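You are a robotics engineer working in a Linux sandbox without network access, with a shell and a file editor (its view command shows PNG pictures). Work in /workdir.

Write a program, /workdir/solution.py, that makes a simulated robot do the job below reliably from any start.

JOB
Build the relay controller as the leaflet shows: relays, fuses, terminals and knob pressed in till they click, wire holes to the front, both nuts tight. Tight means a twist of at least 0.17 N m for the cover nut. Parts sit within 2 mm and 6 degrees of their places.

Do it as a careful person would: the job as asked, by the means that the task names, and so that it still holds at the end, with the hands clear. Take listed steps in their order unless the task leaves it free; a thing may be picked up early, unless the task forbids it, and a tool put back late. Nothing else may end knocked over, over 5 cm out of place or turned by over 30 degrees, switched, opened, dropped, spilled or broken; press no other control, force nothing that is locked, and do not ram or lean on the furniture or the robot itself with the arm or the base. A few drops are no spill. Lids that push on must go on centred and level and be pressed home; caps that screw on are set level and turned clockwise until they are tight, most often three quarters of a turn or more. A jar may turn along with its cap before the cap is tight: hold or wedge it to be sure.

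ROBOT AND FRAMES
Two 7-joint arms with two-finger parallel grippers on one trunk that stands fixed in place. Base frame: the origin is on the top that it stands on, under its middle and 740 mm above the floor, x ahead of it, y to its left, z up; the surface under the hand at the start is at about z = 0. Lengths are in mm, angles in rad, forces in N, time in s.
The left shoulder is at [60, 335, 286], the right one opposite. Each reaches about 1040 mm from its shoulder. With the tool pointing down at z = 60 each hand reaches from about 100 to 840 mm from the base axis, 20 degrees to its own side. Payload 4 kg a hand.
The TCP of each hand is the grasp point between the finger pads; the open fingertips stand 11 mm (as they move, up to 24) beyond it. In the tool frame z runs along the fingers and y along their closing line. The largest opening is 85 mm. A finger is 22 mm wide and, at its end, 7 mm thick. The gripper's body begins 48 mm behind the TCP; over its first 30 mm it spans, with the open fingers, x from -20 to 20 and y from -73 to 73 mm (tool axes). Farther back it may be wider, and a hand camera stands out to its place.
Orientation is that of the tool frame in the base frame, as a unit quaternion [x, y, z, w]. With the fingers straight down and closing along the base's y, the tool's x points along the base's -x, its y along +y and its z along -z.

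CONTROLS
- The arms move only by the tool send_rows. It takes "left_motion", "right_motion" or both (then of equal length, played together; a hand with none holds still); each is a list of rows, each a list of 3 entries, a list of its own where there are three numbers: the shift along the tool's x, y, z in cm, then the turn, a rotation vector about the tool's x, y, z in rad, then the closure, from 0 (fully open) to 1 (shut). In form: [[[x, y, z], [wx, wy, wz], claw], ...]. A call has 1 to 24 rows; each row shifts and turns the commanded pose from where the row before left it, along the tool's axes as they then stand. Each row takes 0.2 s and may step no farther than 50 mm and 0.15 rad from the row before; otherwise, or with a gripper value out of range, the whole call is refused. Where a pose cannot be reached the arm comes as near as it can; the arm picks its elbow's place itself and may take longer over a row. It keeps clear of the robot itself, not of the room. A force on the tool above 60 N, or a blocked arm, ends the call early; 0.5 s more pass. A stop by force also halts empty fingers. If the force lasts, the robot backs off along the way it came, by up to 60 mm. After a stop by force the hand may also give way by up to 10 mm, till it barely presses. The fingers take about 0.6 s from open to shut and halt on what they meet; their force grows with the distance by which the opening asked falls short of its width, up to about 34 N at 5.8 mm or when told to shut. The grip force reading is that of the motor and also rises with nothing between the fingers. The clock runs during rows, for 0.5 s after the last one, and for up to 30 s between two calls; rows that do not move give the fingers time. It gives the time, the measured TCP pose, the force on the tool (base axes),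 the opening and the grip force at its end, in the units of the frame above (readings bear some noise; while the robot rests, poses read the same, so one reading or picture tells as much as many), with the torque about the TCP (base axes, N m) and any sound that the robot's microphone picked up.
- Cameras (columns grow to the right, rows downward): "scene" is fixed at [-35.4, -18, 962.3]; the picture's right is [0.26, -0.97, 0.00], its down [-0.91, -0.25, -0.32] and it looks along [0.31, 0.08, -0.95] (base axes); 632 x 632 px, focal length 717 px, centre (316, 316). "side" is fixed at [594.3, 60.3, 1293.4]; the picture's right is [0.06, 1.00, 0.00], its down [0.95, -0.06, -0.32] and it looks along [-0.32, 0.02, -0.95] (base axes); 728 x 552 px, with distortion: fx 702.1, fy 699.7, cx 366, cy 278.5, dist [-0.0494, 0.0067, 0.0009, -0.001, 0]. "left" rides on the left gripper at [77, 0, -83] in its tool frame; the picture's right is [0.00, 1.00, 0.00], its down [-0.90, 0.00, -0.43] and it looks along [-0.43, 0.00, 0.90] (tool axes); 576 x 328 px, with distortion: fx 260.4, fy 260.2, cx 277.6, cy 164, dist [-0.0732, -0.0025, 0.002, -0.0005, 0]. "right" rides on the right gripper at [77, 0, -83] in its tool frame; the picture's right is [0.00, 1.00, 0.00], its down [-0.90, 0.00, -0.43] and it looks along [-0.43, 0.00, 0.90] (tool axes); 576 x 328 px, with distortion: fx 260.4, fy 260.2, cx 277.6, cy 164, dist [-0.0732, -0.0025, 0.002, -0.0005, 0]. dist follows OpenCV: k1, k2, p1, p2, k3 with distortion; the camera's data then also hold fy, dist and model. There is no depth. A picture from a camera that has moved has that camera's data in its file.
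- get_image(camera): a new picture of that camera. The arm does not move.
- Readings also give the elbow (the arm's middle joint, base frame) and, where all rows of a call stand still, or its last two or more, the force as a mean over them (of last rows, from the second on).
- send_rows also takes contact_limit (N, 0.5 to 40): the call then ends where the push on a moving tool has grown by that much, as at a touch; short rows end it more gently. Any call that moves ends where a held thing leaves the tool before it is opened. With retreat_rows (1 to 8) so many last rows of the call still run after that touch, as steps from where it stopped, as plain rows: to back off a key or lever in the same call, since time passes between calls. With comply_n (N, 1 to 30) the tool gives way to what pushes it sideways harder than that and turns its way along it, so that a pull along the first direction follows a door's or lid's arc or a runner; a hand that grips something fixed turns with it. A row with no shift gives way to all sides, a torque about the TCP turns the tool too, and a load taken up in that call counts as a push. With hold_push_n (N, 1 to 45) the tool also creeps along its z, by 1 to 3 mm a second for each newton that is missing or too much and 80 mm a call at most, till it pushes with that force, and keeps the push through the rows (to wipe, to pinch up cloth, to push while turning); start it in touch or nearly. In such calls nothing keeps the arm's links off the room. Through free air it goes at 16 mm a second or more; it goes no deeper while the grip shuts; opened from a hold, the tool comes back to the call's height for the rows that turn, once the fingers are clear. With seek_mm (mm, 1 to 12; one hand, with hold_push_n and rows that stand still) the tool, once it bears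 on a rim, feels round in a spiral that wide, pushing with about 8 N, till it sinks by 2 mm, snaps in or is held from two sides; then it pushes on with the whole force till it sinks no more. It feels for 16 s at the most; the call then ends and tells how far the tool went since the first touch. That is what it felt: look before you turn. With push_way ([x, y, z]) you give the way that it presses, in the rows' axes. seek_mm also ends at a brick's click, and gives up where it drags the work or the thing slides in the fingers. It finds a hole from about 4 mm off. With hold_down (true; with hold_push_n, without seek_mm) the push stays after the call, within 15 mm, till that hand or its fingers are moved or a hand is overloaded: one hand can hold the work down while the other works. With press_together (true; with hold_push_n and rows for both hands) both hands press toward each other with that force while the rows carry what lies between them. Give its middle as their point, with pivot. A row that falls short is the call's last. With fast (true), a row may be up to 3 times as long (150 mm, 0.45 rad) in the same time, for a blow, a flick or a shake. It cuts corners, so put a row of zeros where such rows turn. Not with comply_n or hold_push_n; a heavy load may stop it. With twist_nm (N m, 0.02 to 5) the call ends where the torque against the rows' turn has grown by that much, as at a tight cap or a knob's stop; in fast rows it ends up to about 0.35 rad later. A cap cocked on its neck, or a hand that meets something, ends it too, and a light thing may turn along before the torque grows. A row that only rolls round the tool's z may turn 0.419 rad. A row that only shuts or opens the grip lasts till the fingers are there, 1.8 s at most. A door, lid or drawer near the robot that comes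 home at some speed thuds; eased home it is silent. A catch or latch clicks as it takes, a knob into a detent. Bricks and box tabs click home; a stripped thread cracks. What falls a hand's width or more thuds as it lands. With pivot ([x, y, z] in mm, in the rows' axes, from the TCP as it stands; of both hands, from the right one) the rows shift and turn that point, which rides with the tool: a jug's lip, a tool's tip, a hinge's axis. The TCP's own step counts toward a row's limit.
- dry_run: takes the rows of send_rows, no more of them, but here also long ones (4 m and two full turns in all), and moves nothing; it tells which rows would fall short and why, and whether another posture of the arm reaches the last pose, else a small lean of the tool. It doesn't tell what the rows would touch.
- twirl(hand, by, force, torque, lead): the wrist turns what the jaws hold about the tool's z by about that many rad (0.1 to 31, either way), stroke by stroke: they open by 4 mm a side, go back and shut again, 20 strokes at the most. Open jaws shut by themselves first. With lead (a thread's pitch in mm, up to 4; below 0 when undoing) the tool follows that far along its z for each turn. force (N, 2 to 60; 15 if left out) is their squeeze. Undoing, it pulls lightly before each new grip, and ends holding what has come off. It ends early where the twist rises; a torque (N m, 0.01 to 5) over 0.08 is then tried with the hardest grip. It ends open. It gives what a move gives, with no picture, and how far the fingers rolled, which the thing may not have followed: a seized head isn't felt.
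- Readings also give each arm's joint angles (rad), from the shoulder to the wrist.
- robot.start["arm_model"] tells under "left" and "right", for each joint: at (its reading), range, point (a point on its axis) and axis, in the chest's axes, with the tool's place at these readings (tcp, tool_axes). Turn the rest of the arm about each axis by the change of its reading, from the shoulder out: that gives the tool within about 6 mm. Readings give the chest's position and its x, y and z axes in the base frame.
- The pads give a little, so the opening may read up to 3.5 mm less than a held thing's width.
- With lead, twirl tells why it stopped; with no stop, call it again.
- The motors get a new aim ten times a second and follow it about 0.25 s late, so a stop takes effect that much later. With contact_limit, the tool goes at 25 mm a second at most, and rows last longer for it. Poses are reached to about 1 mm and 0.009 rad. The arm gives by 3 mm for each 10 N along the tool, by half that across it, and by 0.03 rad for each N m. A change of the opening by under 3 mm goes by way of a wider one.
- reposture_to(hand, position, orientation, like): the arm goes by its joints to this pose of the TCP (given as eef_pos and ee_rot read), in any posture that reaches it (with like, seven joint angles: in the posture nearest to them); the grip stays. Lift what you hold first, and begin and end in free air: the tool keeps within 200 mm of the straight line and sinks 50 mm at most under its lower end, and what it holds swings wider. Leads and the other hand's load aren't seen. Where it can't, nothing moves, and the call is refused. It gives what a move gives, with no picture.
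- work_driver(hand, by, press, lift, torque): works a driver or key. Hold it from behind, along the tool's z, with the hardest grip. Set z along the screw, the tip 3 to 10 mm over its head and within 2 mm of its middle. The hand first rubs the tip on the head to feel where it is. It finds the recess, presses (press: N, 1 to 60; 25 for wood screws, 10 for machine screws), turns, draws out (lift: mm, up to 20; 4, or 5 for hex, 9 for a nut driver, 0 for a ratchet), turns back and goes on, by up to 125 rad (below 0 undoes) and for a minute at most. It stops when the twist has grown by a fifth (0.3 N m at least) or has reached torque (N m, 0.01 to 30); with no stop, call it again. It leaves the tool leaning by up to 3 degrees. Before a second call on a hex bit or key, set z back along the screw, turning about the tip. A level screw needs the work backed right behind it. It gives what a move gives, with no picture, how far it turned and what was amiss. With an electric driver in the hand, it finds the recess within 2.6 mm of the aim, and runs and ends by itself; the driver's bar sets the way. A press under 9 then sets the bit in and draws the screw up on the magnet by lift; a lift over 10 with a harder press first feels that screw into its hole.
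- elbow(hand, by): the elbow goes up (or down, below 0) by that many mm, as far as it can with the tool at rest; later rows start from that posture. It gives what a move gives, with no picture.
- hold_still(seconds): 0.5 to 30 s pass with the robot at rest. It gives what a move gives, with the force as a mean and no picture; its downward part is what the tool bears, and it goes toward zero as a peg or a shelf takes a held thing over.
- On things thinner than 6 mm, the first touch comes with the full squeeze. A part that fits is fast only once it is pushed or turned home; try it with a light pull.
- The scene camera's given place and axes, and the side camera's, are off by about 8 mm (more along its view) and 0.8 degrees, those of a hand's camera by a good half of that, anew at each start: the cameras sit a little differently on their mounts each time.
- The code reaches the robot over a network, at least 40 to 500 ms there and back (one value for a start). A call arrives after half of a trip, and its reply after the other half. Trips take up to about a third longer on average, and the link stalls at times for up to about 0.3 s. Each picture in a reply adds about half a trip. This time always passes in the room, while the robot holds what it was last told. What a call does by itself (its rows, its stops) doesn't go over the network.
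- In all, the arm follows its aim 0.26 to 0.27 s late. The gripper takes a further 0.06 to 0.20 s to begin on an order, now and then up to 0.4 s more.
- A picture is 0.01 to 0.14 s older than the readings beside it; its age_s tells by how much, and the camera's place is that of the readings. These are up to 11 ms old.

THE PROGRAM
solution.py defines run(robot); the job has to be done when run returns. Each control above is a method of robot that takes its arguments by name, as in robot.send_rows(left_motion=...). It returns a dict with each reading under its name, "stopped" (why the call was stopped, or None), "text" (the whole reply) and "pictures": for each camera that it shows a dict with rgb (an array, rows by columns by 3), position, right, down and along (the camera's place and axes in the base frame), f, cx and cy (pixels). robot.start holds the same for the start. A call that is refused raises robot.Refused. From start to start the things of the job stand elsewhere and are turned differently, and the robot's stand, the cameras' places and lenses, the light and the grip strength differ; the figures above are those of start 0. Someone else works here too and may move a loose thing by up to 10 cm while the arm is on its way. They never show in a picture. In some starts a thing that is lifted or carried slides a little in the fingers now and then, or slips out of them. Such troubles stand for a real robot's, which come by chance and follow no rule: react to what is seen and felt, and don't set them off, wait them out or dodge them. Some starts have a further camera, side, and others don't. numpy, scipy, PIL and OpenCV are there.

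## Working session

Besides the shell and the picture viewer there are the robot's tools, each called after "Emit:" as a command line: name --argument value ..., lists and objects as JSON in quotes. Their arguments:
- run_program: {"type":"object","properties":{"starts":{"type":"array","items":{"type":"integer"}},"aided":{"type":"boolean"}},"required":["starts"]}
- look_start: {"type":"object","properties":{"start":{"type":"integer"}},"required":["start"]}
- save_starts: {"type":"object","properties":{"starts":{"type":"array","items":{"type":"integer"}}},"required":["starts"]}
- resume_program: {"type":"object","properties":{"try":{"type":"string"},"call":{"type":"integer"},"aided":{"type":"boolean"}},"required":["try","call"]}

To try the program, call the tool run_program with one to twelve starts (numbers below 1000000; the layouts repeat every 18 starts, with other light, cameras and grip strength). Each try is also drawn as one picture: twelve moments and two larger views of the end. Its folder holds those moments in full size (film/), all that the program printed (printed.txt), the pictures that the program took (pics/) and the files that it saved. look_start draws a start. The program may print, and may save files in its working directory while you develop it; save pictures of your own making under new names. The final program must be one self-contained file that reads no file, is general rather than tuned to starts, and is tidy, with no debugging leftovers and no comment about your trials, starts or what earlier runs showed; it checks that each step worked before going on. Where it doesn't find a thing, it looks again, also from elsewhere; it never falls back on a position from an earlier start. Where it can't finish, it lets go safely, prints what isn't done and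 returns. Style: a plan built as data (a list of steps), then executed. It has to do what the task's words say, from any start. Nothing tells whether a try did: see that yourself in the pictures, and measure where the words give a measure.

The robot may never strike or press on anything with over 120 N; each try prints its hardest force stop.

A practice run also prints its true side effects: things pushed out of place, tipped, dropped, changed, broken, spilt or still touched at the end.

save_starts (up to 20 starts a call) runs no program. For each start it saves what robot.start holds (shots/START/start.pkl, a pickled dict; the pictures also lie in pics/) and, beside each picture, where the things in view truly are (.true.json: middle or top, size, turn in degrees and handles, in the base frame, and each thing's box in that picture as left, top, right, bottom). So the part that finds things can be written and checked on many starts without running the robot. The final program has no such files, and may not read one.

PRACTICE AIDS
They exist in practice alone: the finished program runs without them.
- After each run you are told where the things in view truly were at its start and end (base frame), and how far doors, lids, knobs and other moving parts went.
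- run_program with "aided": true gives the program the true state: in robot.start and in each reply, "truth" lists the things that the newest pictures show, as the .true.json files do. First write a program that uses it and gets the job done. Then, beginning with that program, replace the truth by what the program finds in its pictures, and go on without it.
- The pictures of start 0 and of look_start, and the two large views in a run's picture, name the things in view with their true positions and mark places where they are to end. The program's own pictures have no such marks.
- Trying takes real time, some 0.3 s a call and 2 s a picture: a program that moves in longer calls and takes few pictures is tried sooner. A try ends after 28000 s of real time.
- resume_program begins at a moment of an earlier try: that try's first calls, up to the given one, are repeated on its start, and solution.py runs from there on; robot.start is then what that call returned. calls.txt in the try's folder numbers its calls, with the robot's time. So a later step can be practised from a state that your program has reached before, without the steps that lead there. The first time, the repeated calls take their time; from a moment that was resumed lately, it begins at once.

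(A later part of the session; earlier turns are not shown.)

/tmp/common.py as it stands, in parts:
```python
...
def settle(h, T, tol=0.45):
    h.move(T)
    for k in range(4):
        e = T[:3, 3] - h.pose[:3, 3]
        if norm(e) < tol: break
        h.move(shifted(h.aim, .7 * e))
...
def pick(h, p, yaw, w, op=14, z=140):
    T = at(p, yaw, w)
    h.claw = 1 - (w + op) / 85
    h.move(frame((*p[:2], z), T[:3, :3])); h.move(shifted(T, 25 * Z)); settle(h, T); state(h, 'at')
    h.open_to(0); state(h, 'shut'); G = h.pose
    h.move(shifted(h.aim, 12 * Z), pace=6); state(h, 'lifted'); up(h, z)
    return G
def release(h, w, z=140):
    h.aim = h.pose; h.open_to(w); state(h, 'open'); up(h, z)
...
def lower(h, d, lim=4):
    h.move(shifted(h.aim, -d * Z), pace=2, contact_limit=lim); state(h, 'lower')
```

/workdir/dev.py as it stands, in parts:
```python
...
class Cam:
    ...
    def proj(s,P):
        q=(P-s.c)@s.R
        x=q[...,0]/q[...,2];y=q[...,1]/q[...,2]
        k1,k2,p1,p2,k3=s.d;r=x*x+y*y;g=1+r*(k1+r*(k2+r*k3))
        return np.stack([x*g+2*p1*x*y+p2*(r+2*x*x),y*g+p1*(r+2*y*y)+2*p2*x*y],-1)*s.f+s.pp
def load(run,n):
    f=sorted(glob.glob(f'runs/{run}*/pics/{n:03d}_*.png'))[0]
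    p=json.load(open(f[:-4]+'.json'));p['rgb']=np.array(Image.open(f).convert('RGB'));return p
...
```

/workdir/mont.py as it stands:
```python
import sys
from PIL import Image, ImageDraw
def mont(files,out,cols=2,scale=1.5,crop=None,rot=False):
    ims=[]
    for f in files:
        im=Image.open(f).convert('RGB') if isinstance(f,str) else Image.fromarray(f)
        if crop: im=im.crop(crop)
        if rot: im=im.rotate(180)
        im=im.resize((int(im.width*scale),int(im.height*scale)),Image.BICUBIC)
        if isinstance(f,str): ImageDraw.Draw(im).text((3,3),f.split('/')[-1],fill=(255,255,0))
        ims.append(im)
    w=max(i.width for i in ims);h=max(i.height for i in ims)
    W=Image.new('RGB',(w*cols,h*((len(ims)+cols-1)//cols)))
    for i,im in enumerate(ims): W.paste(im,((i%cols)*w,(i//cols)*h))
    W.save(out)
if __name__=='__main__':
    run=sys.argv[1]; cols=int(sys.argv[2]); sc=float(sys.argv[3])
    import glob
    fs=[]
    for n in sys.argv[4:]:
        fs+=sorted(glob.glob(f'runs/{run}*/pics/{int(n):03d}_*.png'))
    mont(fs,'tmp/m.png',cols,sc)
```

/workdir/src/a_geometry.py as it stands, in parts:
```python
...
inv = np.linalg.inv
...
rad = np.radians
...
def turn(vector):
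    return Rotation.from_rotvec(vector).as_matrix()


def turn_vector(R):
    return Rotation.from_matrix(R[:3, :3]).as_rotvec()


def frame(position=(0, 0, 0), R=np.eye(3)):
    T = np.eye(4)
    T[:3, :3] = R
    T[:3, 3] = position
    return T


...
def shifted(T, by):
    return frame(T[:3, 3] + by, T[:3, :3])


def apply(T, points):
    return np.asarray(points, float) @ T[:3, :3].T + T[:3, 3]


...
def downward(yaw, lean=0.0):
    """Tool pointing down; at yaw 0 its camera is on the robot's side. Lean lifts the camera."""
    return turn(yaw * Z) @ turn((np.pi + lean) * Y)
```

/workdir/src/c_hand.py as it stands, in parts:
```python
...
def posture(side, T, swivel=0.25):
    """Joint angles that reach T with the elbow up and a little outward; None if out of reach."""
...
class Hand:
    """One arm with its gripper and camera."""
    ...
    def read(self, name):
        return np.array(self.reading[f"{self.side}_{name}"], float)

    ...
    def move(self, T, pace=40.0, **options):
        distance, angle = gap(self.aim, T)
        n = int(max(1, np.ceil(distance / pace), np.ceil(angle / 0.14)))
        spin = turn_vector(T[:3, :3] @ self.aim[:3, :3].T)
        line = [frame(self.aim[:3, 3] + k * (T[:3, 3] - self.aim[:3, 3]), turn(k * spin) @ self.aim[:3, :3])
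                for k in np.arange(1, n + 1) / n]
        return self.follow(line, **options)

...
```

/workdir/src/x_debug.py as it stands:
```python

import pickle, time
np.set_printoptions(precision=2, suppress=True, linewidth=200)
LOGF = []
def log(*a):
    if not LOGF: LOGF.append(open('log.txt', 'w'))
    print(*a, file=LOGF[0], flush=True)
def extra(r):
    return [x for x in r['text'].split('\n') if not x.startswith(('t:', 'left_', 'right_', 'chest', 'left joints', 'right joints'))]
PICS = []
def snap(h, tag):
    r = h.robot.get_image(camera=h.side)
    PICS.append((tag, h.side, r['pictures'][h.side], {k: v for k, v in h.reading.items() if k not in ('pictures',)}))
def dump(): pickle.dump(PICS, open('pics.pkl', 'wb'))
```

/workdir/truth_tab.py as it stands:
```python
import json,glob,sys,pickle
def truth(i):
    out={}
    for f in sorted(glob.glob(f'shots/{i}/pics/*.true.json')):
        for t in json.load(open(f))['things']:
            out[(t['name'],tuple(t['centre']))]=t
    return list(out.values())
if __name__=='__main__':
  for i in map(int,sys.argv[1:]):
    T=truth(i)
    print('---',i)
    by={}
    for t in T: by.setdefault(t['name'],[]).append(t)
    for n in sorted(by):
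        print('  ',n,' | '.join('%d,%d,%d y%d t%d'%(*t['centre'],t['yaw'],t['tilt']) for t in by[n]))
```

View /workdir/tmp/m.png

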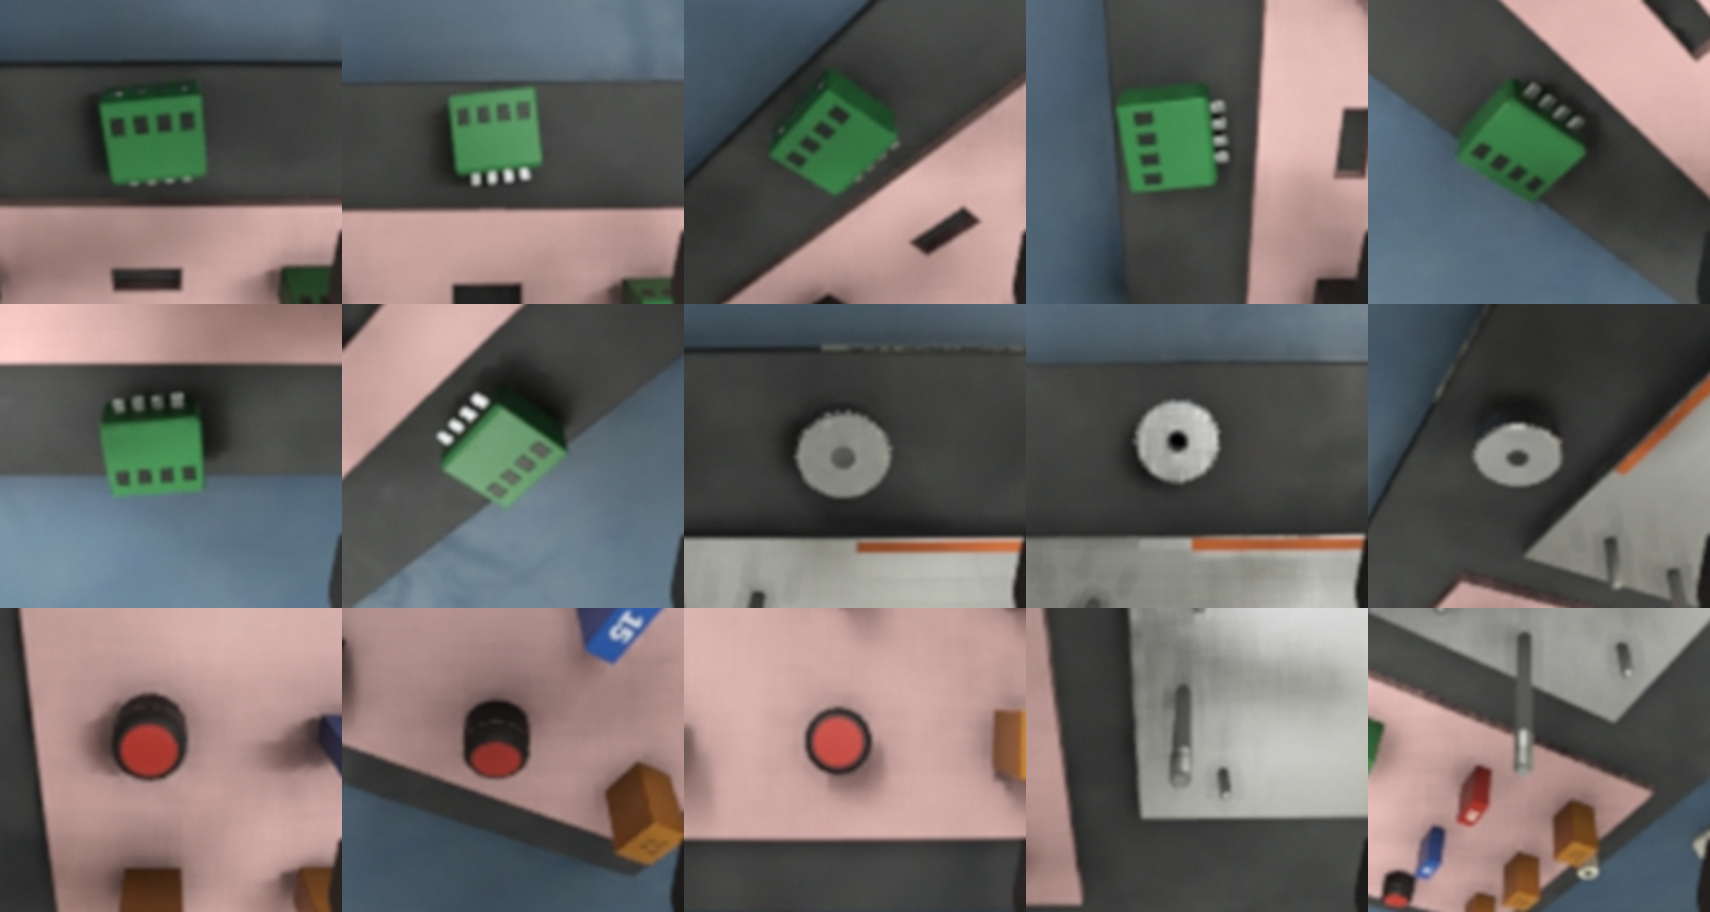

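```bash
cd /workdir && cat > /tmp/main.py <<'EOF'
def repost(h, T):
    q = posture(h.side, T)
    h.reading = h.robot.reposture_to(hand=h.side, position=T[:3, 3].tolist(), orientation=Rotation.from_matrix(T[:3, :3]).as_quat().tolist(), like=q.tolist()); h.aim = T
def run(robot):
    L, R = Hand(robot, 'left'), Hand(robot, 'right')
    L.move(frame((330, 300, 300), downward(rad(90))))
    Rv = turn(rad(-65) * X) @ downward(rad(-90))
    repost(L, frame((330, 20, 265), Rv))
    pad = np.array([350, -145, 14.])
    for name, p, h, w in (('relay', (60, 0), 29, 16), ('fuse', (0, 0), 25, 9), ('green', (-60, 0), 26, 14), ('supply', (-60, -60), 26, 14), ('knob', (0, -60), 18, 20)):
        c = pad + (*p, h - 8)
        G = pick(R, c, -90, w, z=140)
        snap(R, name)
        for yaw in (-90, -180, 0):
            R.move(frame((330, -45, 255), downward(rad(yaw), 0))); snap(L, name); PICS[-1] += (R.pose, G)
        R.move(frame((*c[:2], 140), downward(rad(-90))))
        settle(R, shifted(G, 8 * Z)); lower(R, 8); release(R, w + 12)
    dump()
EOF
cat src/a_geometry.py src/c_hand.py src/x_debug.py /tmp/common.py /tmp/main.py > solution.py; python3 -c "
exec(open('solution.py').read())
Rv = turn(rad(-65) * X) @ downward(rad(-90))
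T=frame((330, 20, 265), Rv);print(T,posture('left',T),apply(T,(77,0,-83)))"
```

```text
[[ -0.     1.     0.   330.  ]
 [  0.42   0.    -0.91  20.  ]
 [ -0.91  -0.    -0.42 265.  ]
 [  0.     0.     0.     1.  ]] [-0.38  0.4  -0.62  2.37 -1.45  0.88 -0.5 ] [330.   127.77 230.29]
```

```bash
cd /workdir && sed -i 's/Rv = turn(rad(-65) \* X) @ downward(rad(-90))/Rv = turn(rad(-105) * X) @ downward(rad(90))/; s/frame((330, 20, 265), Rv)/frame((400, 0, 255), Rv)/; s/frame((330, -45, 255), downward(rad(yaw), 0))/frame((400, -40, 325), downward(rad(yaw), 0))/' /tmp/main.py && python3 - <<'EOF'
s=open('/tmp/main.py').read()
s=s.replace("        for yaw in (-90","        R.move(frame((400, -160, 325), downward(rad(-90))))\n        for yaw in (-90").replace("        R.move(frame((*c[:2], 140)","        R.move(frame((400, -160, 325), downward(rad(-45))))\n        R.move(frame((*c[:2], 140)")
open('/tmp/main.py','w').write(s)
EOF
cat src/a_geometry.py src/c_hand.py src/x_debug.py /tmp/common.py /tmp/main.py > solution.py; python3 -c "
exec(open('solution.py').read())
Rv = turn(rad(-105) * X) @ downward(rad(90))
T=frame((400, 0, 255), Rv);print(T,posture('left',T),apply(T,(77,0,-83)))"
```

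```text
[[ -0.    -1.     0.   400.  ]
 [  0.26  -0.    -0.97   0.  ]
 [  0.97  -0.     0.26 255.  ]
 [  0.     0.     0.     1.  ]] [-0.11  1.09 -0.27  2.16 -1.58  1.6  -3.04] [400.   100.1  307.89]
```

Emit:
run_program --starts '[0]'

```text
start 0: the program crashed; ended at 4 s after 2 calls; force stops 0; side effects: none; picture: runs/010_start0/film.png
truly, at the start (base frame, mm): spacer middle [473.0, 72.0, 6.0], turned -90.0 degrees; spacer middle [228.0, -83.0, 14.0], turned 159.0 degrees; spacer middle [449.0, -120.0, 14.0], turned 155.0 degrees; spacer middle [171.0, 89.0, 6.0], turned -34.0 degrees; controller board middle [218.0, 265.0, 43.0], turned 60.0 degrees; controller cover middle [396.0, 285.0, 37.0], turned -90.0 degrees; plug-in relay middle [410.0, -85.0, 26.0], turned -90.0 degrees; plug-in relay middle [410.0, -145.0, 26.0], turned -90.0 degrees; plug-in relay middle [410.0, -205.0, 26.0], turned -90.0 degrees; green terminal middle [290.0, -85.0, 25.0], turned -90.0 degrees; green terminal middle [290.0, -145.0, 25.0], turned -90.0 degrees; supply terminal middle [290.0, -205.0, 25.0], turned -90.0 degrees; red fuse middle [350.0, -85.0, 24.0], turned -90.0 degrees; blue fuse middle [350.0, -145.0, 24.0], turned -90.0 degrees; cover nut middle [222.0, 128.0, 15.0], turned -169.0 degrees; cover nut middle [240.0, 36.0, 15.0], turned -90.0 degrees
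truly, at the end (base frame, mm): spacer middle [473.0, 72.0, 6.0], turned -90.0 degrees; spacer middle [228.0, -83.0, 14.0], turned 159.0 degrees; spacer middle [449.0, -120.0, 14.0], turned 155.0 degrees; spacer middle [171.0, 89.0, 6.0], turned -34.0 degrees; controller board middle [218.0, 265.0, 43.0], turned 60.0 degrees; controller cover middle [396.0, 285.0, 37.0], turned -90.0 degrees; plug-in relay middle [410.0, -85.0, 26.0], turned -90.0 degrees; plug-in relay middle [410.0, -145.0, 26.0], turned -90.0 degrees; plug-in relay middle [410.0, -205.0, 26.0], turned -90.0 degrees; green terminal middle [290.0, -85.0, 25.0], turned -90.0 degrees; green terminal middle [290.0, -145.0, 25.0], turned -90.0 degrees; supply terminal middle [290.0, -205.0, 25.0], turned -90.0 degrees; red fuse middle [350.0, -85.0, 24.0], turned -90.0 degrees; blue fuse middle [350.0, -145.0, 24.0], turned -90.0 degrees; cover nut middle [222.0, 128.0, 15.0], turned -169.0 degrees; cover nut middle [240.0, 36.0, 15.0], turned -90.0 degrees
Traceback (most recent call last):
  File "solution.py", line 202, in run
    repost(L, frame((400, 0, 255), Rv))
    ~~~~~~^^^^^^^^^^^^^^^^^^^^^^^^^^^^^
  File "solution.py", line 197, in repost
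    h.reading = h.robot.reposture_to(hand=h.side, position=T[:3, 3].tolist(), orientation=Rotation.from_matrix(T[:3, :3]).as_quat().tolist(), like=q.tolist()); h.aim = T
                ~~~~~~~~~~~~~~~~~~~~^^^^^^^^^^^^^^^^^^^^^^^^^^^^^^^^^^^^^^^^^^^^^^^^^^^^^^^^^^^^^^^^^^^^^^^^^^^^^^^^^^^^^^^^^^^^^^^^^^^^^^^^^^^^^^^^^^^^^^^^^^
Refused: it found no way there; nothing moved
```

```bash
cd /workdir; grep -E "shut|lifted" runs/010*/log.txt | cut -c1-200;  python3 -c "
import pickle
from mont import mont
P=pickle.load(open('runs/010_start0/pics.pkl','rb'))
mont([p[2]['rgb'][130:270,208:348] if p[1]=='right' else p[2]['rgb'][60:200,208:348][::-1,::-1] for p in P],'tmp/m.png',8,1.6)"
```

```text
grep: runs/010*/log.txt: No such file or directory
Traceback (most recent call last):
  File "<string>", line 4, in <module>
    P=pickle.load(open('runs/010_start0/pics.pkl','rb'))
                  ~~~~^^^^^^^^^^^^^^^^^^^^^^^^^^^^^^^^^
FileNotFoundError: [Errno 2] No such file or directory: 'runs/010_start0/pics.pkl'
```

View /workdir/tmp/m.png

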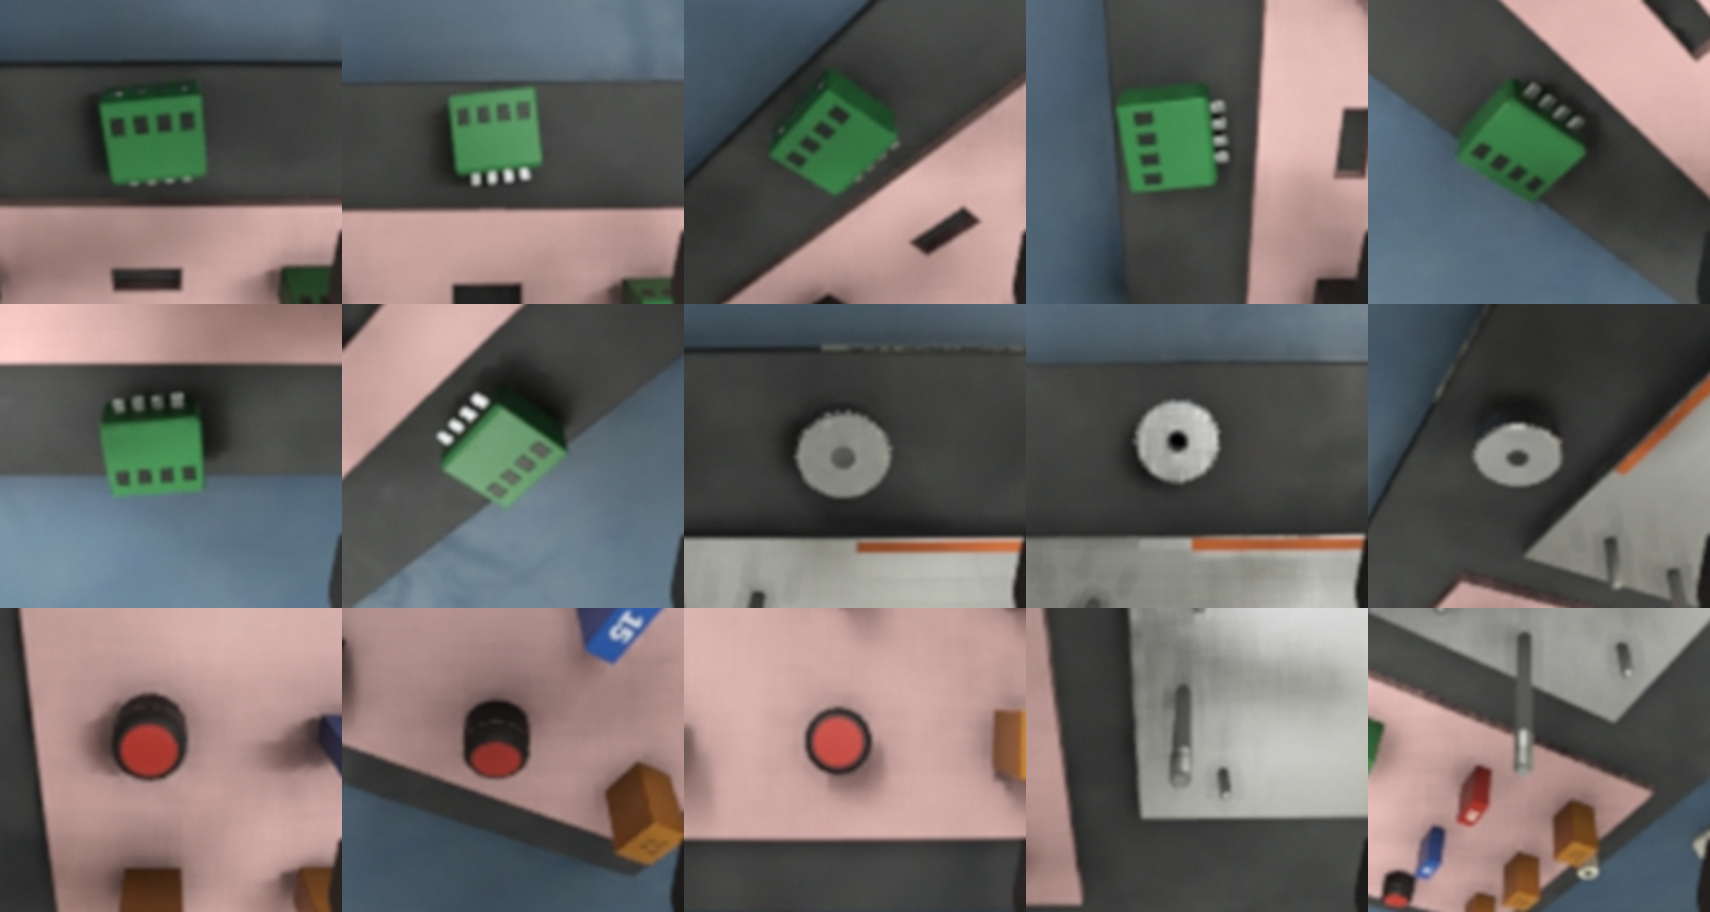

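```bash
cd /workdir && sed -i 's/Rv = turn(rad(-105) \* X) @ downward(rad(90))/Rv = turn(rad(-75) * X) @ downward(rad(-90))/; s/frame((400, 0, 255), Rv)/frame((400, 20, 335), Rv)/; s/frame((400, -40, 325), downward(rad(yaw), 0))/frame((400, -40, 300), downward(rad(yaw), 0))/; s/(400, -160, 325)/(400, -160, 300)/g; s/for yaw in (-90, -180, 0)/for yaw in (-90, -135, -25)/' /tmp/main.py; sed -i 's/frame((400, 20, 335), Rv)/frame((400, 55, 325), Rv)/' /tmp/main.py
cat src/a_geometry.py src/c_hand.py src/x_debug.py /tmp/common.py /tmp/main.py > solution.py; python3 -c "
exec(open('solution.py').read())
Rv = turn(rad(-75) * X) @ downward(rad(-90))
T=frame((400, 55, 325), Rv);print(T,posture('left',T),apply(T,(77,0,-83)))"
```

```text
[[ -0.     1.     0.   400.  ]
 [  0.26   0.    -0.97  55.  ]
 [ -0.97  -0.    -0.26 325.  ]
 [  0.     0.     0.     1.  ]] [-0.48  0.47 -0.54  2.15 -1.29  1.15 -0.64] [400.   155.1  272.11]
```

Emit:
run_program --starts '[0]'

```text
start 0: the program ran to its end; ended at 204 s after 134 calls; force stops 0; side effects: none; picture: runs/011_start0/film.png
truly, at the start (base frame, mm): spacer middle [473.0, 72.0, 6.0], turned -90.0 degrees; spacer middle [228.0, -83.0, 14.0], turned 159.0 degrees; spacer middle [449.0, -120.0, 14.0], turned 155.0 degrees; spacer middle [171.0, 89.0, 6.0], turned -34.0 degrees; controller board middle [218.0, 265.0, 43.0], turned 60.0 degrees; controller cover middle [396.0, 285.0, 37.0], turned -90.0 degrees; plug-in relay middle [410.0, -85.0, 26.0], turned -90.0 degrees; plug-in relay middle [410.0, -145.0, 26.0], turned -90.0 degrees; plug-in relay middle [410.0, -205.0, 26.0], turned -90.0 degrees; green terminal middle [290.0, -85.0, 25.0], turned -90.0 degrees; green terminal middle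 [290.0, -145.0, 25.0], turned -90.0 degrees; supply terminal middle [290.0, -205.0, 25.0], turned -90.0 degrees; red fuse middle [350.0, -85.0, 24.0], turned -90.0 degrees; blue fuse middle [350.0, -145.0, 24.0], turned -90.0 degrees; cover nut middle [222.0, 128.0, 15.0], turned -169.0 degrees; cover nut middle [240.0, 36.0, 15.0], turned -90.0 degrees
truly, at the end (base frame, mm): spacer middle [473.0, 72.0, 6.0], turned -90.0 degrees; spacer middle [228.0, -83.0, 14.0], turned 159.0 degrees; spacer middle [449.0, -120.0, 14.0], turned 155.0 degrees; spacer middle [171.0, 89.0, 6.0], turned -34.0 degrees; controller board middle [218.0, 265.0, 43.0], turned 60.0 degrees; controller cover middle [396.0, 285.0, 37.0], turned -90.0 degrees; plug-in relay middle [410.0, -85.0, 26.0], turned -90.0 degrees; plug-in relay middle [410.0, -145.0, 26.0], turned -90.0 degrees; plug-in relay middle [410.0, -205.0, 26.0], turned -90.0 degrees; green terminal middle [290.0, -85.0, 25.0], turned -90.0 degrees; green terminal middle [291.0, -144.0, 25.0], turned -90.0 degrees; supply terminal middle [291.0, -205.0, 25.0], turned -90.0 degrees; red fuse middle [350.0, -85.0, 24.0], turned -90.0 degrees; blue fuse middle [350.0, -145.0, 24.0], turned -90.0 degrees; cover nut middle [222.0, 128.0, 15.0], turned -169.0 degrees; cover nut middle [240.0, 36.0, 15.0], turned -90.0 degrees
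```

```bash
cd /workdir; grep -E "shut|lifted" runs/011*/log.txt | cut -c1-200;  python3 -c "
import pickle
from mont import mont
P=pickle.load(open('runs/011_start0/pics.pkl','rb'))
mont([p[2]['rgb'][150:250,228:328] if p[1]=='right' else p[2]['rgb'][80:180,228:328][::-1,::-1] for p in P],'tmp/m.png',8,2)"
```

```text
r shut [ 409.9 -144.7   59.1] err [-1.29 -0.82 -0.13] F [-0.1  0.   0.4] M [ 0.    0.02 -0.03] w 15.9 34.3 t 20.0 [] {}
r lifted [ 410.8 -144.6   71.4] err [-0.39 -0.72  0.17] F [ 0.  -0.2 -0.4] M [0.03 0.01 0.01] w 15.9 33.9 t 21.3 [] {}
r shut [ 349.7 -145.    55.2] err [-0.09 -0.49  0.35] F [ 0.4  0.1 -1.1] M [0.02 0.   0.  ] w 9.2 33.9 t 59.6 [] {}
r lifted [ 350.  -144.3   66.5] err [ 0.21  0.21 -0.35] F [ 0.1 -0.1  0.4] M [0.   0.   0.01] w 9.2 33.6 t 61.1 [] {}
r shut [ 290.6 -145.    56.3] err [0.88 0.7  0.92] F [ 0.2 -0.4  0.6] M [-0.01  0.01  0.  ] w 14.0 33.8 t 100.1 [] {}
r lifted [ 290.8 -145.5   68.1] err [1.08 0.2  0.72] F [0.  0.1 0.1] M [ 0.    0.01 -0.01] w 14.0 34.4 t 101.4 [] {}
r shut [ 290.3 -205.    55.9] err [ 0.44  0.49 -1.02] F [ 0.4  0.  -0.3] M [ 0.    0.02 -0.02] w 13.9 33.4 t 139.4 [] {}
r lifted [ 289.7 -205.2   68.9] err [-0.16  0.29 -0.02] F [-0.7 -0.3  0.2] M [-0.01  0.   -0.04] w 13.9 33.8 t 140.8 [] {}
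r shut [ 350.  -205.1   48.9] err [-1.96 -0.31 -0.04] F [-0.3 -0.3 -0.1] M [0.01 0.   0.02] w 20.8 33.7 t 176.2 [] {}
r lifted [ 350.6 -204.9   60.3] err [-1.36 -0.11 -0.64] F [-0.8  0.2 -1.2] M [ 0.01 -0.07  0.01] w 20.8 34.0 t 177.5 [] {}
```

View /workdir/tmp/m.png

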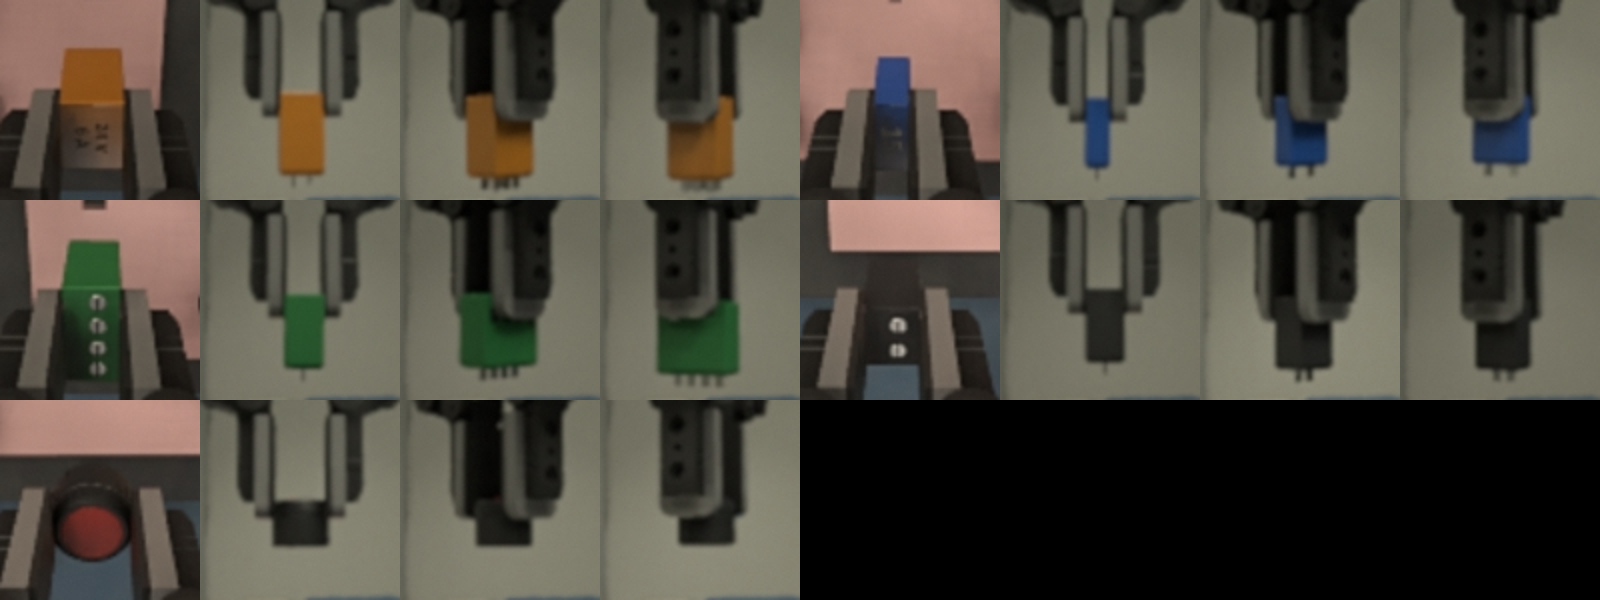

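```bash
cd /workdir && cat > /tmp/t.py <<'EOF'
import pickle,sys
exec(open('src/a_geometry.py').read())
np.set_printoptions(precision=2,suppress=True,linewidth=200)
M=frame((77,0,-83),np.array([(0,1,0),(-.9029,0,-.43),(-.43,0,.9029)]).T)
for run in('007_start0','008_start7','009_start7','011_start0'):
  for sd in('left','right'):
    o=[]
    for e in pickle.load(open(f'runs/{run}/pics.pkl','rb')):
        tag,s,p,r=e[:4]
        if s!=sd: continue
        C=frame(p['position'],np.array([p['right'],p['down'],p['along']]).T)@inv(M)
        T=frame(r[s+'_eef_pos'],Rotation.from_quat(r[s+'_ee_rot']).as_matrix())
        o.append([*(C[:3,3]-T[:3,3]),*((C[:3,3]-T[:3,3])@T[:3,:3]),*(1000*turn_vector(C[:3,:3]@T[:3,:3].T))])
    if o: print(run,sd,len(o),np.median(o,0),np.std(o,0))
print(p.keys(),p['position'],p['right'],p['along'])
EOF
python3 /tmp/t.py
```

```text
007_start0 left 3 [-0.68 -0.45  0.39 -0.6  -0.68  0.04 -0.77  0.08 -0.18] [0.05 0.   0.   0.   0.05 0.   0.   0.   0.  ]
007_start0 right 9 [ 0.83 -0.01 -0.4   0.37 -0.82  0.16 -0.56  1.01  0.01] [0.23 0.14 0.21 0.76 0.45 0.15 0.54 0.76 0.73]
008_start7 left 4 [ 0.67  0.39  0.29 -0.32 -0.65 -0.3   0.89  1.52 -0.02] [0.06 0.19 0.14 0.47 0.08 0.14 0.59 0.37 0.21]
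008_start7 right 8 [-1.06 -0.53 -0.41  1.06 -0.53  0.4  -0.02  2.14 -0.16] [0.25 0.12 0.19 0.25 0.12 0.19 0.68 0.94 0.82]
009_start7 left 4 [ 0.55  0.5   0.31 -0.5  -0.54 -0.22  0.99  1.74  0.1 ] [0.25 0.12 0.18 0.64 0.12 0.07 0.74 0.93 0.57]
011_start0 left 15 [-0.73  0.18  0.45 -0.39 -0.73 -0.29 -1.45 -0.26 -1.73] [0.01 0.13 0.   0.03 0.01 0.13 0.04 0.04 0.05]
011_start0 right 5 [ 0.9   0.12 -0.73  0.12  0.9   0.73 -2.13  1.5  -0.32] [0.39 0.16 0.43 0.16 0.39 0.43 0.79 1.53 0.62]
dict_keys(['position', 'right', 'down', 'along', 'f', 'cx', 'cy', 'fy', 'dist', 'model', 'age_s', 'rgb']) [399.1 154.8 272.5] [ 1. -0. -0.] [-0.   -0.98  0.18]
```

```bash
cd /workdir && cat > /tmp/t.py <<'EOF'
import pickle,sys,cv2,numpy as np
sys.path.insert(0,'.')
from dev import Cam
from truth_tab import truth
np.set_printoptions(precision=2,suppress=True,linewidth=200)
S={}
for s in range(18,27):
    L=pickle.load(open(f'runs/006_start{s}/log.pkl','rb'))[:-1]
    T=truth(s%18)
    gt=[t for t in T if t['name']=='red fuse'][0]['centre'];pad=np.array([gt[0],gt[1]-60,14]);plate=pad+(-20,215,2)
    pts=[('pad',pad+(30,30,0)),('pad',pad+(-30,-30,0)),('mat',plate+(-80,0,-8)),('mat',plate+(80,0,-8)),('mat',pad+(-105,-40,-6)),('table',plate+(-200,-100,-16)),('table',plate+(-160,30,-16)),('plate',plate+(-20,0,0)),('stripe',plate+(-56,0,0))]
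    for t in T:
        c=np.array(t['centre'])
        if t['name']=='spacer': pts+=[('spacer',c+(4.3,0,6))]
        elif 'nut' in t['name']: pts+=[('nut',c+(7,0,7))]
        elif 'cover' in t['name']: pts+=[('cover',c+(0,-50,29))]
        elif 'board' not in t['name']: pts+=[(t['name'],c+(0,0,12))]
    for tag,sd,r,last in L:
        c=Cam(r['pictures'][sd]);hsv=cv2.cvtColor(c.rgb.astype(np.float32)/255,cv2.COLOR_RGB2HSV)
        for n,p in pts:
            u,v=np.round(c.proj(np.array(p,float))).astype(int)
            if 60<u<500 and 3<v<200:
                S.setdefault(n,[]).append([*hsv[v,u],*np.log(np.maximum(c.rgb[v,u,[0,2]],1)/c.rgb[v,u,1])])
for n,a in S.items():
    a=np.array(a)
    if n in('pad','red fuse'): a[:,0]=(a[:,0]+180)%360-180
    print('%-16s'%n,len(a),*[np.percentile(a[:,k],[3,20,50,80,97]) for k in range(5)])
EOF
python3 /tmp/t.py
```

```text
mat              112 [ 28.45  50.   160.   199.79 208.9 ] [0.01 0.04 0.06 0.12 0.18] [0.26 0.29 0.32 0.37 0.44] [-0.15 -0.08 -0.04  0.01  0.05] [-0.07 -0.04 -0.01  0.04  0.07]
plate            52 [  0.    27.02  80.   185.94 251.37] [0.   0.   0.03 0.04 0.12] [0.46 0.64 0.89 1.   1.  ] [-0.05 -0.03  0.    0.01  0.05] [-0.06 -0.02 -0.    0.    0.03]
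stripe           52 [  0.    18.46  20.    42.67 192.82] [0.   0.03 0.19 0.45 0.56] [0.27 0.42 0.69 0.96 1.  ] [-0.03  0.    0.14  0.36  0.46] [-0.35 -0.23 -0.08 -0.02  0.  ]
spacer           96 [ 34.33  48.    85.   198.46 210.  ] [0.01 0.05 0.08 0.13 0.3 ] [0.25 0.38 0.59 0.85 1.  ] [-0.21 -0.09 -0.02  0.02  0.03] [-0.13 -0.07 -0.03  0.03  0.16]
cover            15 [  0.    47.56  70.   126.   200.88] [0.   0.03 0.06 0.1  0.15] [0.29 0.71 0.93 0.99 1.  ] [-0.05 -0.03 -0.01  0.    0.05] [-0.12 -0.08 -0.06  0.    0.03]
nut              95 [  0.    39.5  132.   198.46 303.6 ] [0.   0.01 0.03 0.06 0.12] [0.19 0.35 0.67 0.97 1.  ] [-0.07 -0.04 -0.02  0.01  0.03] [-0.09 -0.03 -0.    0.01  0.04]
table            54 [204.   205.38 206.84 208.31 210.  ] [0.16 0.23 0.28 0.34 0.38] [0.45 0.48 0.54 0.6  0.78] [-0.29 -0.24 -0.2  -0.15 -0.1 ] [0.07 0.1  0.14 0.17 0.2 ]
pad              34 [-37.15 -17.5    0.     7.25   8.75] [0.09 0.12 0.18 0.22 0.23] [0.74 0.79 0.83 0.86 0.9 ] [0.09 0.12 0.2  0.22 0.23] [-0.04 -0.03  0.    0.04  0.06]
plug-in relay    48 [ 7.01 29.18 31.24 33.82 36.83] [0.23 0.38 0.57 0.69 0.74] [0.54 0.65 0.77 0.83 0.89] [0.15 0.23 0.3  0.39 0.45] [-0.94 -0.78 -0.52 -0.28 -0.03]
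green terminal   74 [107.92 120.   129.5  140.64 150.44] [0.17 0.24 0.35 0.44 0.55] [0.3  0.52 0.59 0.68 0.81] [-0.8  -0.58 -0.43 -0.26  0.19] [-0.51 -0.42 -0.35 -0.22 -0.  ]
supply terminal  35 [  8.6  39.2 165.  224.  358. ] [0.04 0.05 0.06 0.16 0.2 ] [0.2  0.23 0.32 0.49 0.67] [-0.13 -0.04  0.01  0.07  0.19] [-0.05 -0.04 -0.01  0.05  0.09]
red fuse         17 [-7.2   0.    3.43  6.83 11.95] [0.14 0.25 0.4  0.5  0.66] [0.5  0.59 0.75 0.91 0.97] [0.14 0.26 0.43 0.68 0.99] [-0.11 -0.07 -0.04  0.    0.03]
blue fuse        17 [219.09 222.01 225.71 236.24 338.72] [0.1  0.2  0.31 0.42 0.64] [0.43 0.47 0.69 0.82 0.95] [-0.47 -0.19 -0.1  -0.01  0.18] [0.03 0.17 0.29 0.45 0.58]
```

```bash
cd /workdir && cat dims4.py | head -40; export OMP_NUM_THREADS=1 OPENBLAS_NUM_THREADS=1; timeout 300 python3 dims4.py 2>&1 | tail -12 | cut -c1-700; grep -n "def cover" -A14 dims*.py | head -30
```

```text
from survey_dims import *
from dev import rect
V=views('004_start15')
fx,b15=pickle.load(open('tmp/b15.pkl','rb'))
for v in V: v.fix=fx['right']
class C:
    def __init__(s,v,T): s.rgb=v.rgb;s.v=v;s.T=T
    def proj(s,P): return s.v.proj(apply(s.T,P))
T=frame((248.4,188.22,17.0),turn(Z*np.radians(37.32)))
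ims=[]
for z in(9,0):
    A=np.mean([(rect(C(V[i],T),-50,50,-80,80,z,8,1000)/255.)**2.2 for i in range(30,40)],0)
    if z==9:
        def edges(p,o,nm):
            d=np.linalg.norm(np.gradient(p,axis=0),axis=1);k=[i for i in range(1,len(d)-1) if d[i]>d[i-1] and d[i]>=d[i+1] and d[i]>.25*d.max()]
            print(nm,np.round(o-np.array(k)/8,1))
        for x in(0,-35,36): r=int((50-x)*8);edges(A[r-12:r+12].mean(0),80,f'row x={x}')
        for y in(43,16,26,-26,0,-30,30): r=int((80-y)*8);edges(A[:,r-30:r+30].mean(1),50,f'col y={y}')
    ims.append((np.clip(A*3,0,1)**(1/2.2)*255).astype(np.uint8))
mont(ims,'tmp/m.png',1,.9)
A=np.mean([(rect(C(V[i],T),-50,50,-80,80,9,8,1000)/255.)**2.2 for i in range(30,40)],0)
from scipy.signal import find_peaks
def ridge(p,o,nm):
    p=cv2.GaussianBlur(p[:,None],(0,0),1.5)[:,0]
    k,_=find_peaks(p,prominence=.0015);print(nm,np.round(o-k/8,1))
W=np.array([1,.3,-.35])
ridge(A[400-40:400+40].mean(0)@W,80,'relay y')
r=int(15*8);ridge(A[r-30:r+30].mean(0)@W,80,'back y')
for y in(45,18,-9,30): r=int((80-y)*8);ridge(A[:,r-40:r+40].mean(1)@W,50,f'x at {y}')
col y=16 [ 48.4  44.6  44.4  42.6  41.6  41.2  40.4  40.1  26.9  26.2  26.   16.1  15.5  13.2  10.9   9.5   6.4  -1.5  -5.9  -8.9  -9.6 -10.5 -25.8 -27.9 -42.5 -44.5]
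col y=26 [ 47.   45.2  42.8  40.9  32.   27.1  25.   13.4  12.8  10.9   8.6 -10.2 -17.8 -18.1 -19.6 -20.6 -23.8 -25.8 -27.9 -42.5 -44.5]
col y=-26 [ 43.   40.9  31.4  29.4 -25.6 -27.9 -42.2 -44.4]
col y=0 [48.5 47.6 47.4]
col y=-30 [ 43.   40.9  31.5  29.5   6.2 -25.8 -27.9 -42.4]
col y=30 [ 47.1  45.2  42.8  40.9  29.4  27.4  25.1  13.4  13.   10.6   8.8   8.2 -10.1 -18.1 -18.4 -19.  -19.8 -20.  -20.6 -23.8 -25.9 -27.9 -42.5 -44.5]
relay y [ 78.5  69.6  58.9  41.   37.   34.2  29.2  17.    6.9   2.2 -10.4 -20.4 -34.4 -43.9 -55.8]
back y [ 69.   62.1  53.5  41.6  23.1  11.2  -0.8 -11.  -18.8 -30.4 -46.4 -54.2 -70. ]
x at 45 [ 45.8  30.8  15.4   9.5   4.2  -4.  -10.2 -27.2 -43.2]
x at 18 [ 49.   46.4  24.1   9.4  -0.4  -4.8  -9.4 -20.  -26.9 -43.5]
x at -9 [ 41.8  30.6   9.5   5.   -9.4 -15.2 -27.  -43.6]
x at 30 [ 46.1  38.1  26.8   9.4   0.8 -11.  -26.9 -43.6]
dims3.py:19:def cover(d):
dims3.py-20-    s=Shape();s.box(0,0,d['L'],d['W'],0,d['h1']);s.box(0,0,d['rl'],d['W'],d['h1'],58)
dims3.py-21-    for y in(d['sy'],-d['sy']): s.ring(0,y,d['sr'],58)
dims3.py-22-    s.ring(0,d['ky'],d['kr'],58);s.patch(0,d['ly'],d['ldx'],d['ldy'],58)
dims3.py-23-    for y in(d['g1'],d['g2']): s.patch(d['gx'],y,d['gdx'],d['gdy'],d['h1'])
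dims3.py-24-    for y in(d['f1'],d['f2']): s.patch(d['fx'],y,d['fdx'],d['fdy'],d['h1'])
dims3.py-25-    s.patch(d['sx'],d['sy2'],d['sdx'],d['sdy'],d['h1'])
dims3.py-26-    return s
dims3.py-27-cd=dict(L=104,W=160,h1=28,rl=45,sy=68,sr=3.3,ky=-38,kr=3.6,ly=15,ldx=30,ldy=66,g1=26,g2=-26,gx=-35,gdx=17,gdy=31,f1=0,f2=-30,fx=36,fdx=12,fdy=23,sx=35,sy2=29,sdx=17,sdy=20)
dims3.py-28-fx['left']=np.eye(4)
dims3.py-29-C={'cover':[cover,cd,frame((396,185,8)),range(46,52),FLAT,[]]}
dims3.py-30-f2={'left':np.eye(4)}
dims3.py-31-bundle(C,V,[8,6,5,4,3,3],f2)
dims3.py-32-C['cover'][5]=list(cd)
dims3.py-33-bundle(C,V,[4,3,3,3,2,2,2,2,2],f2)
```

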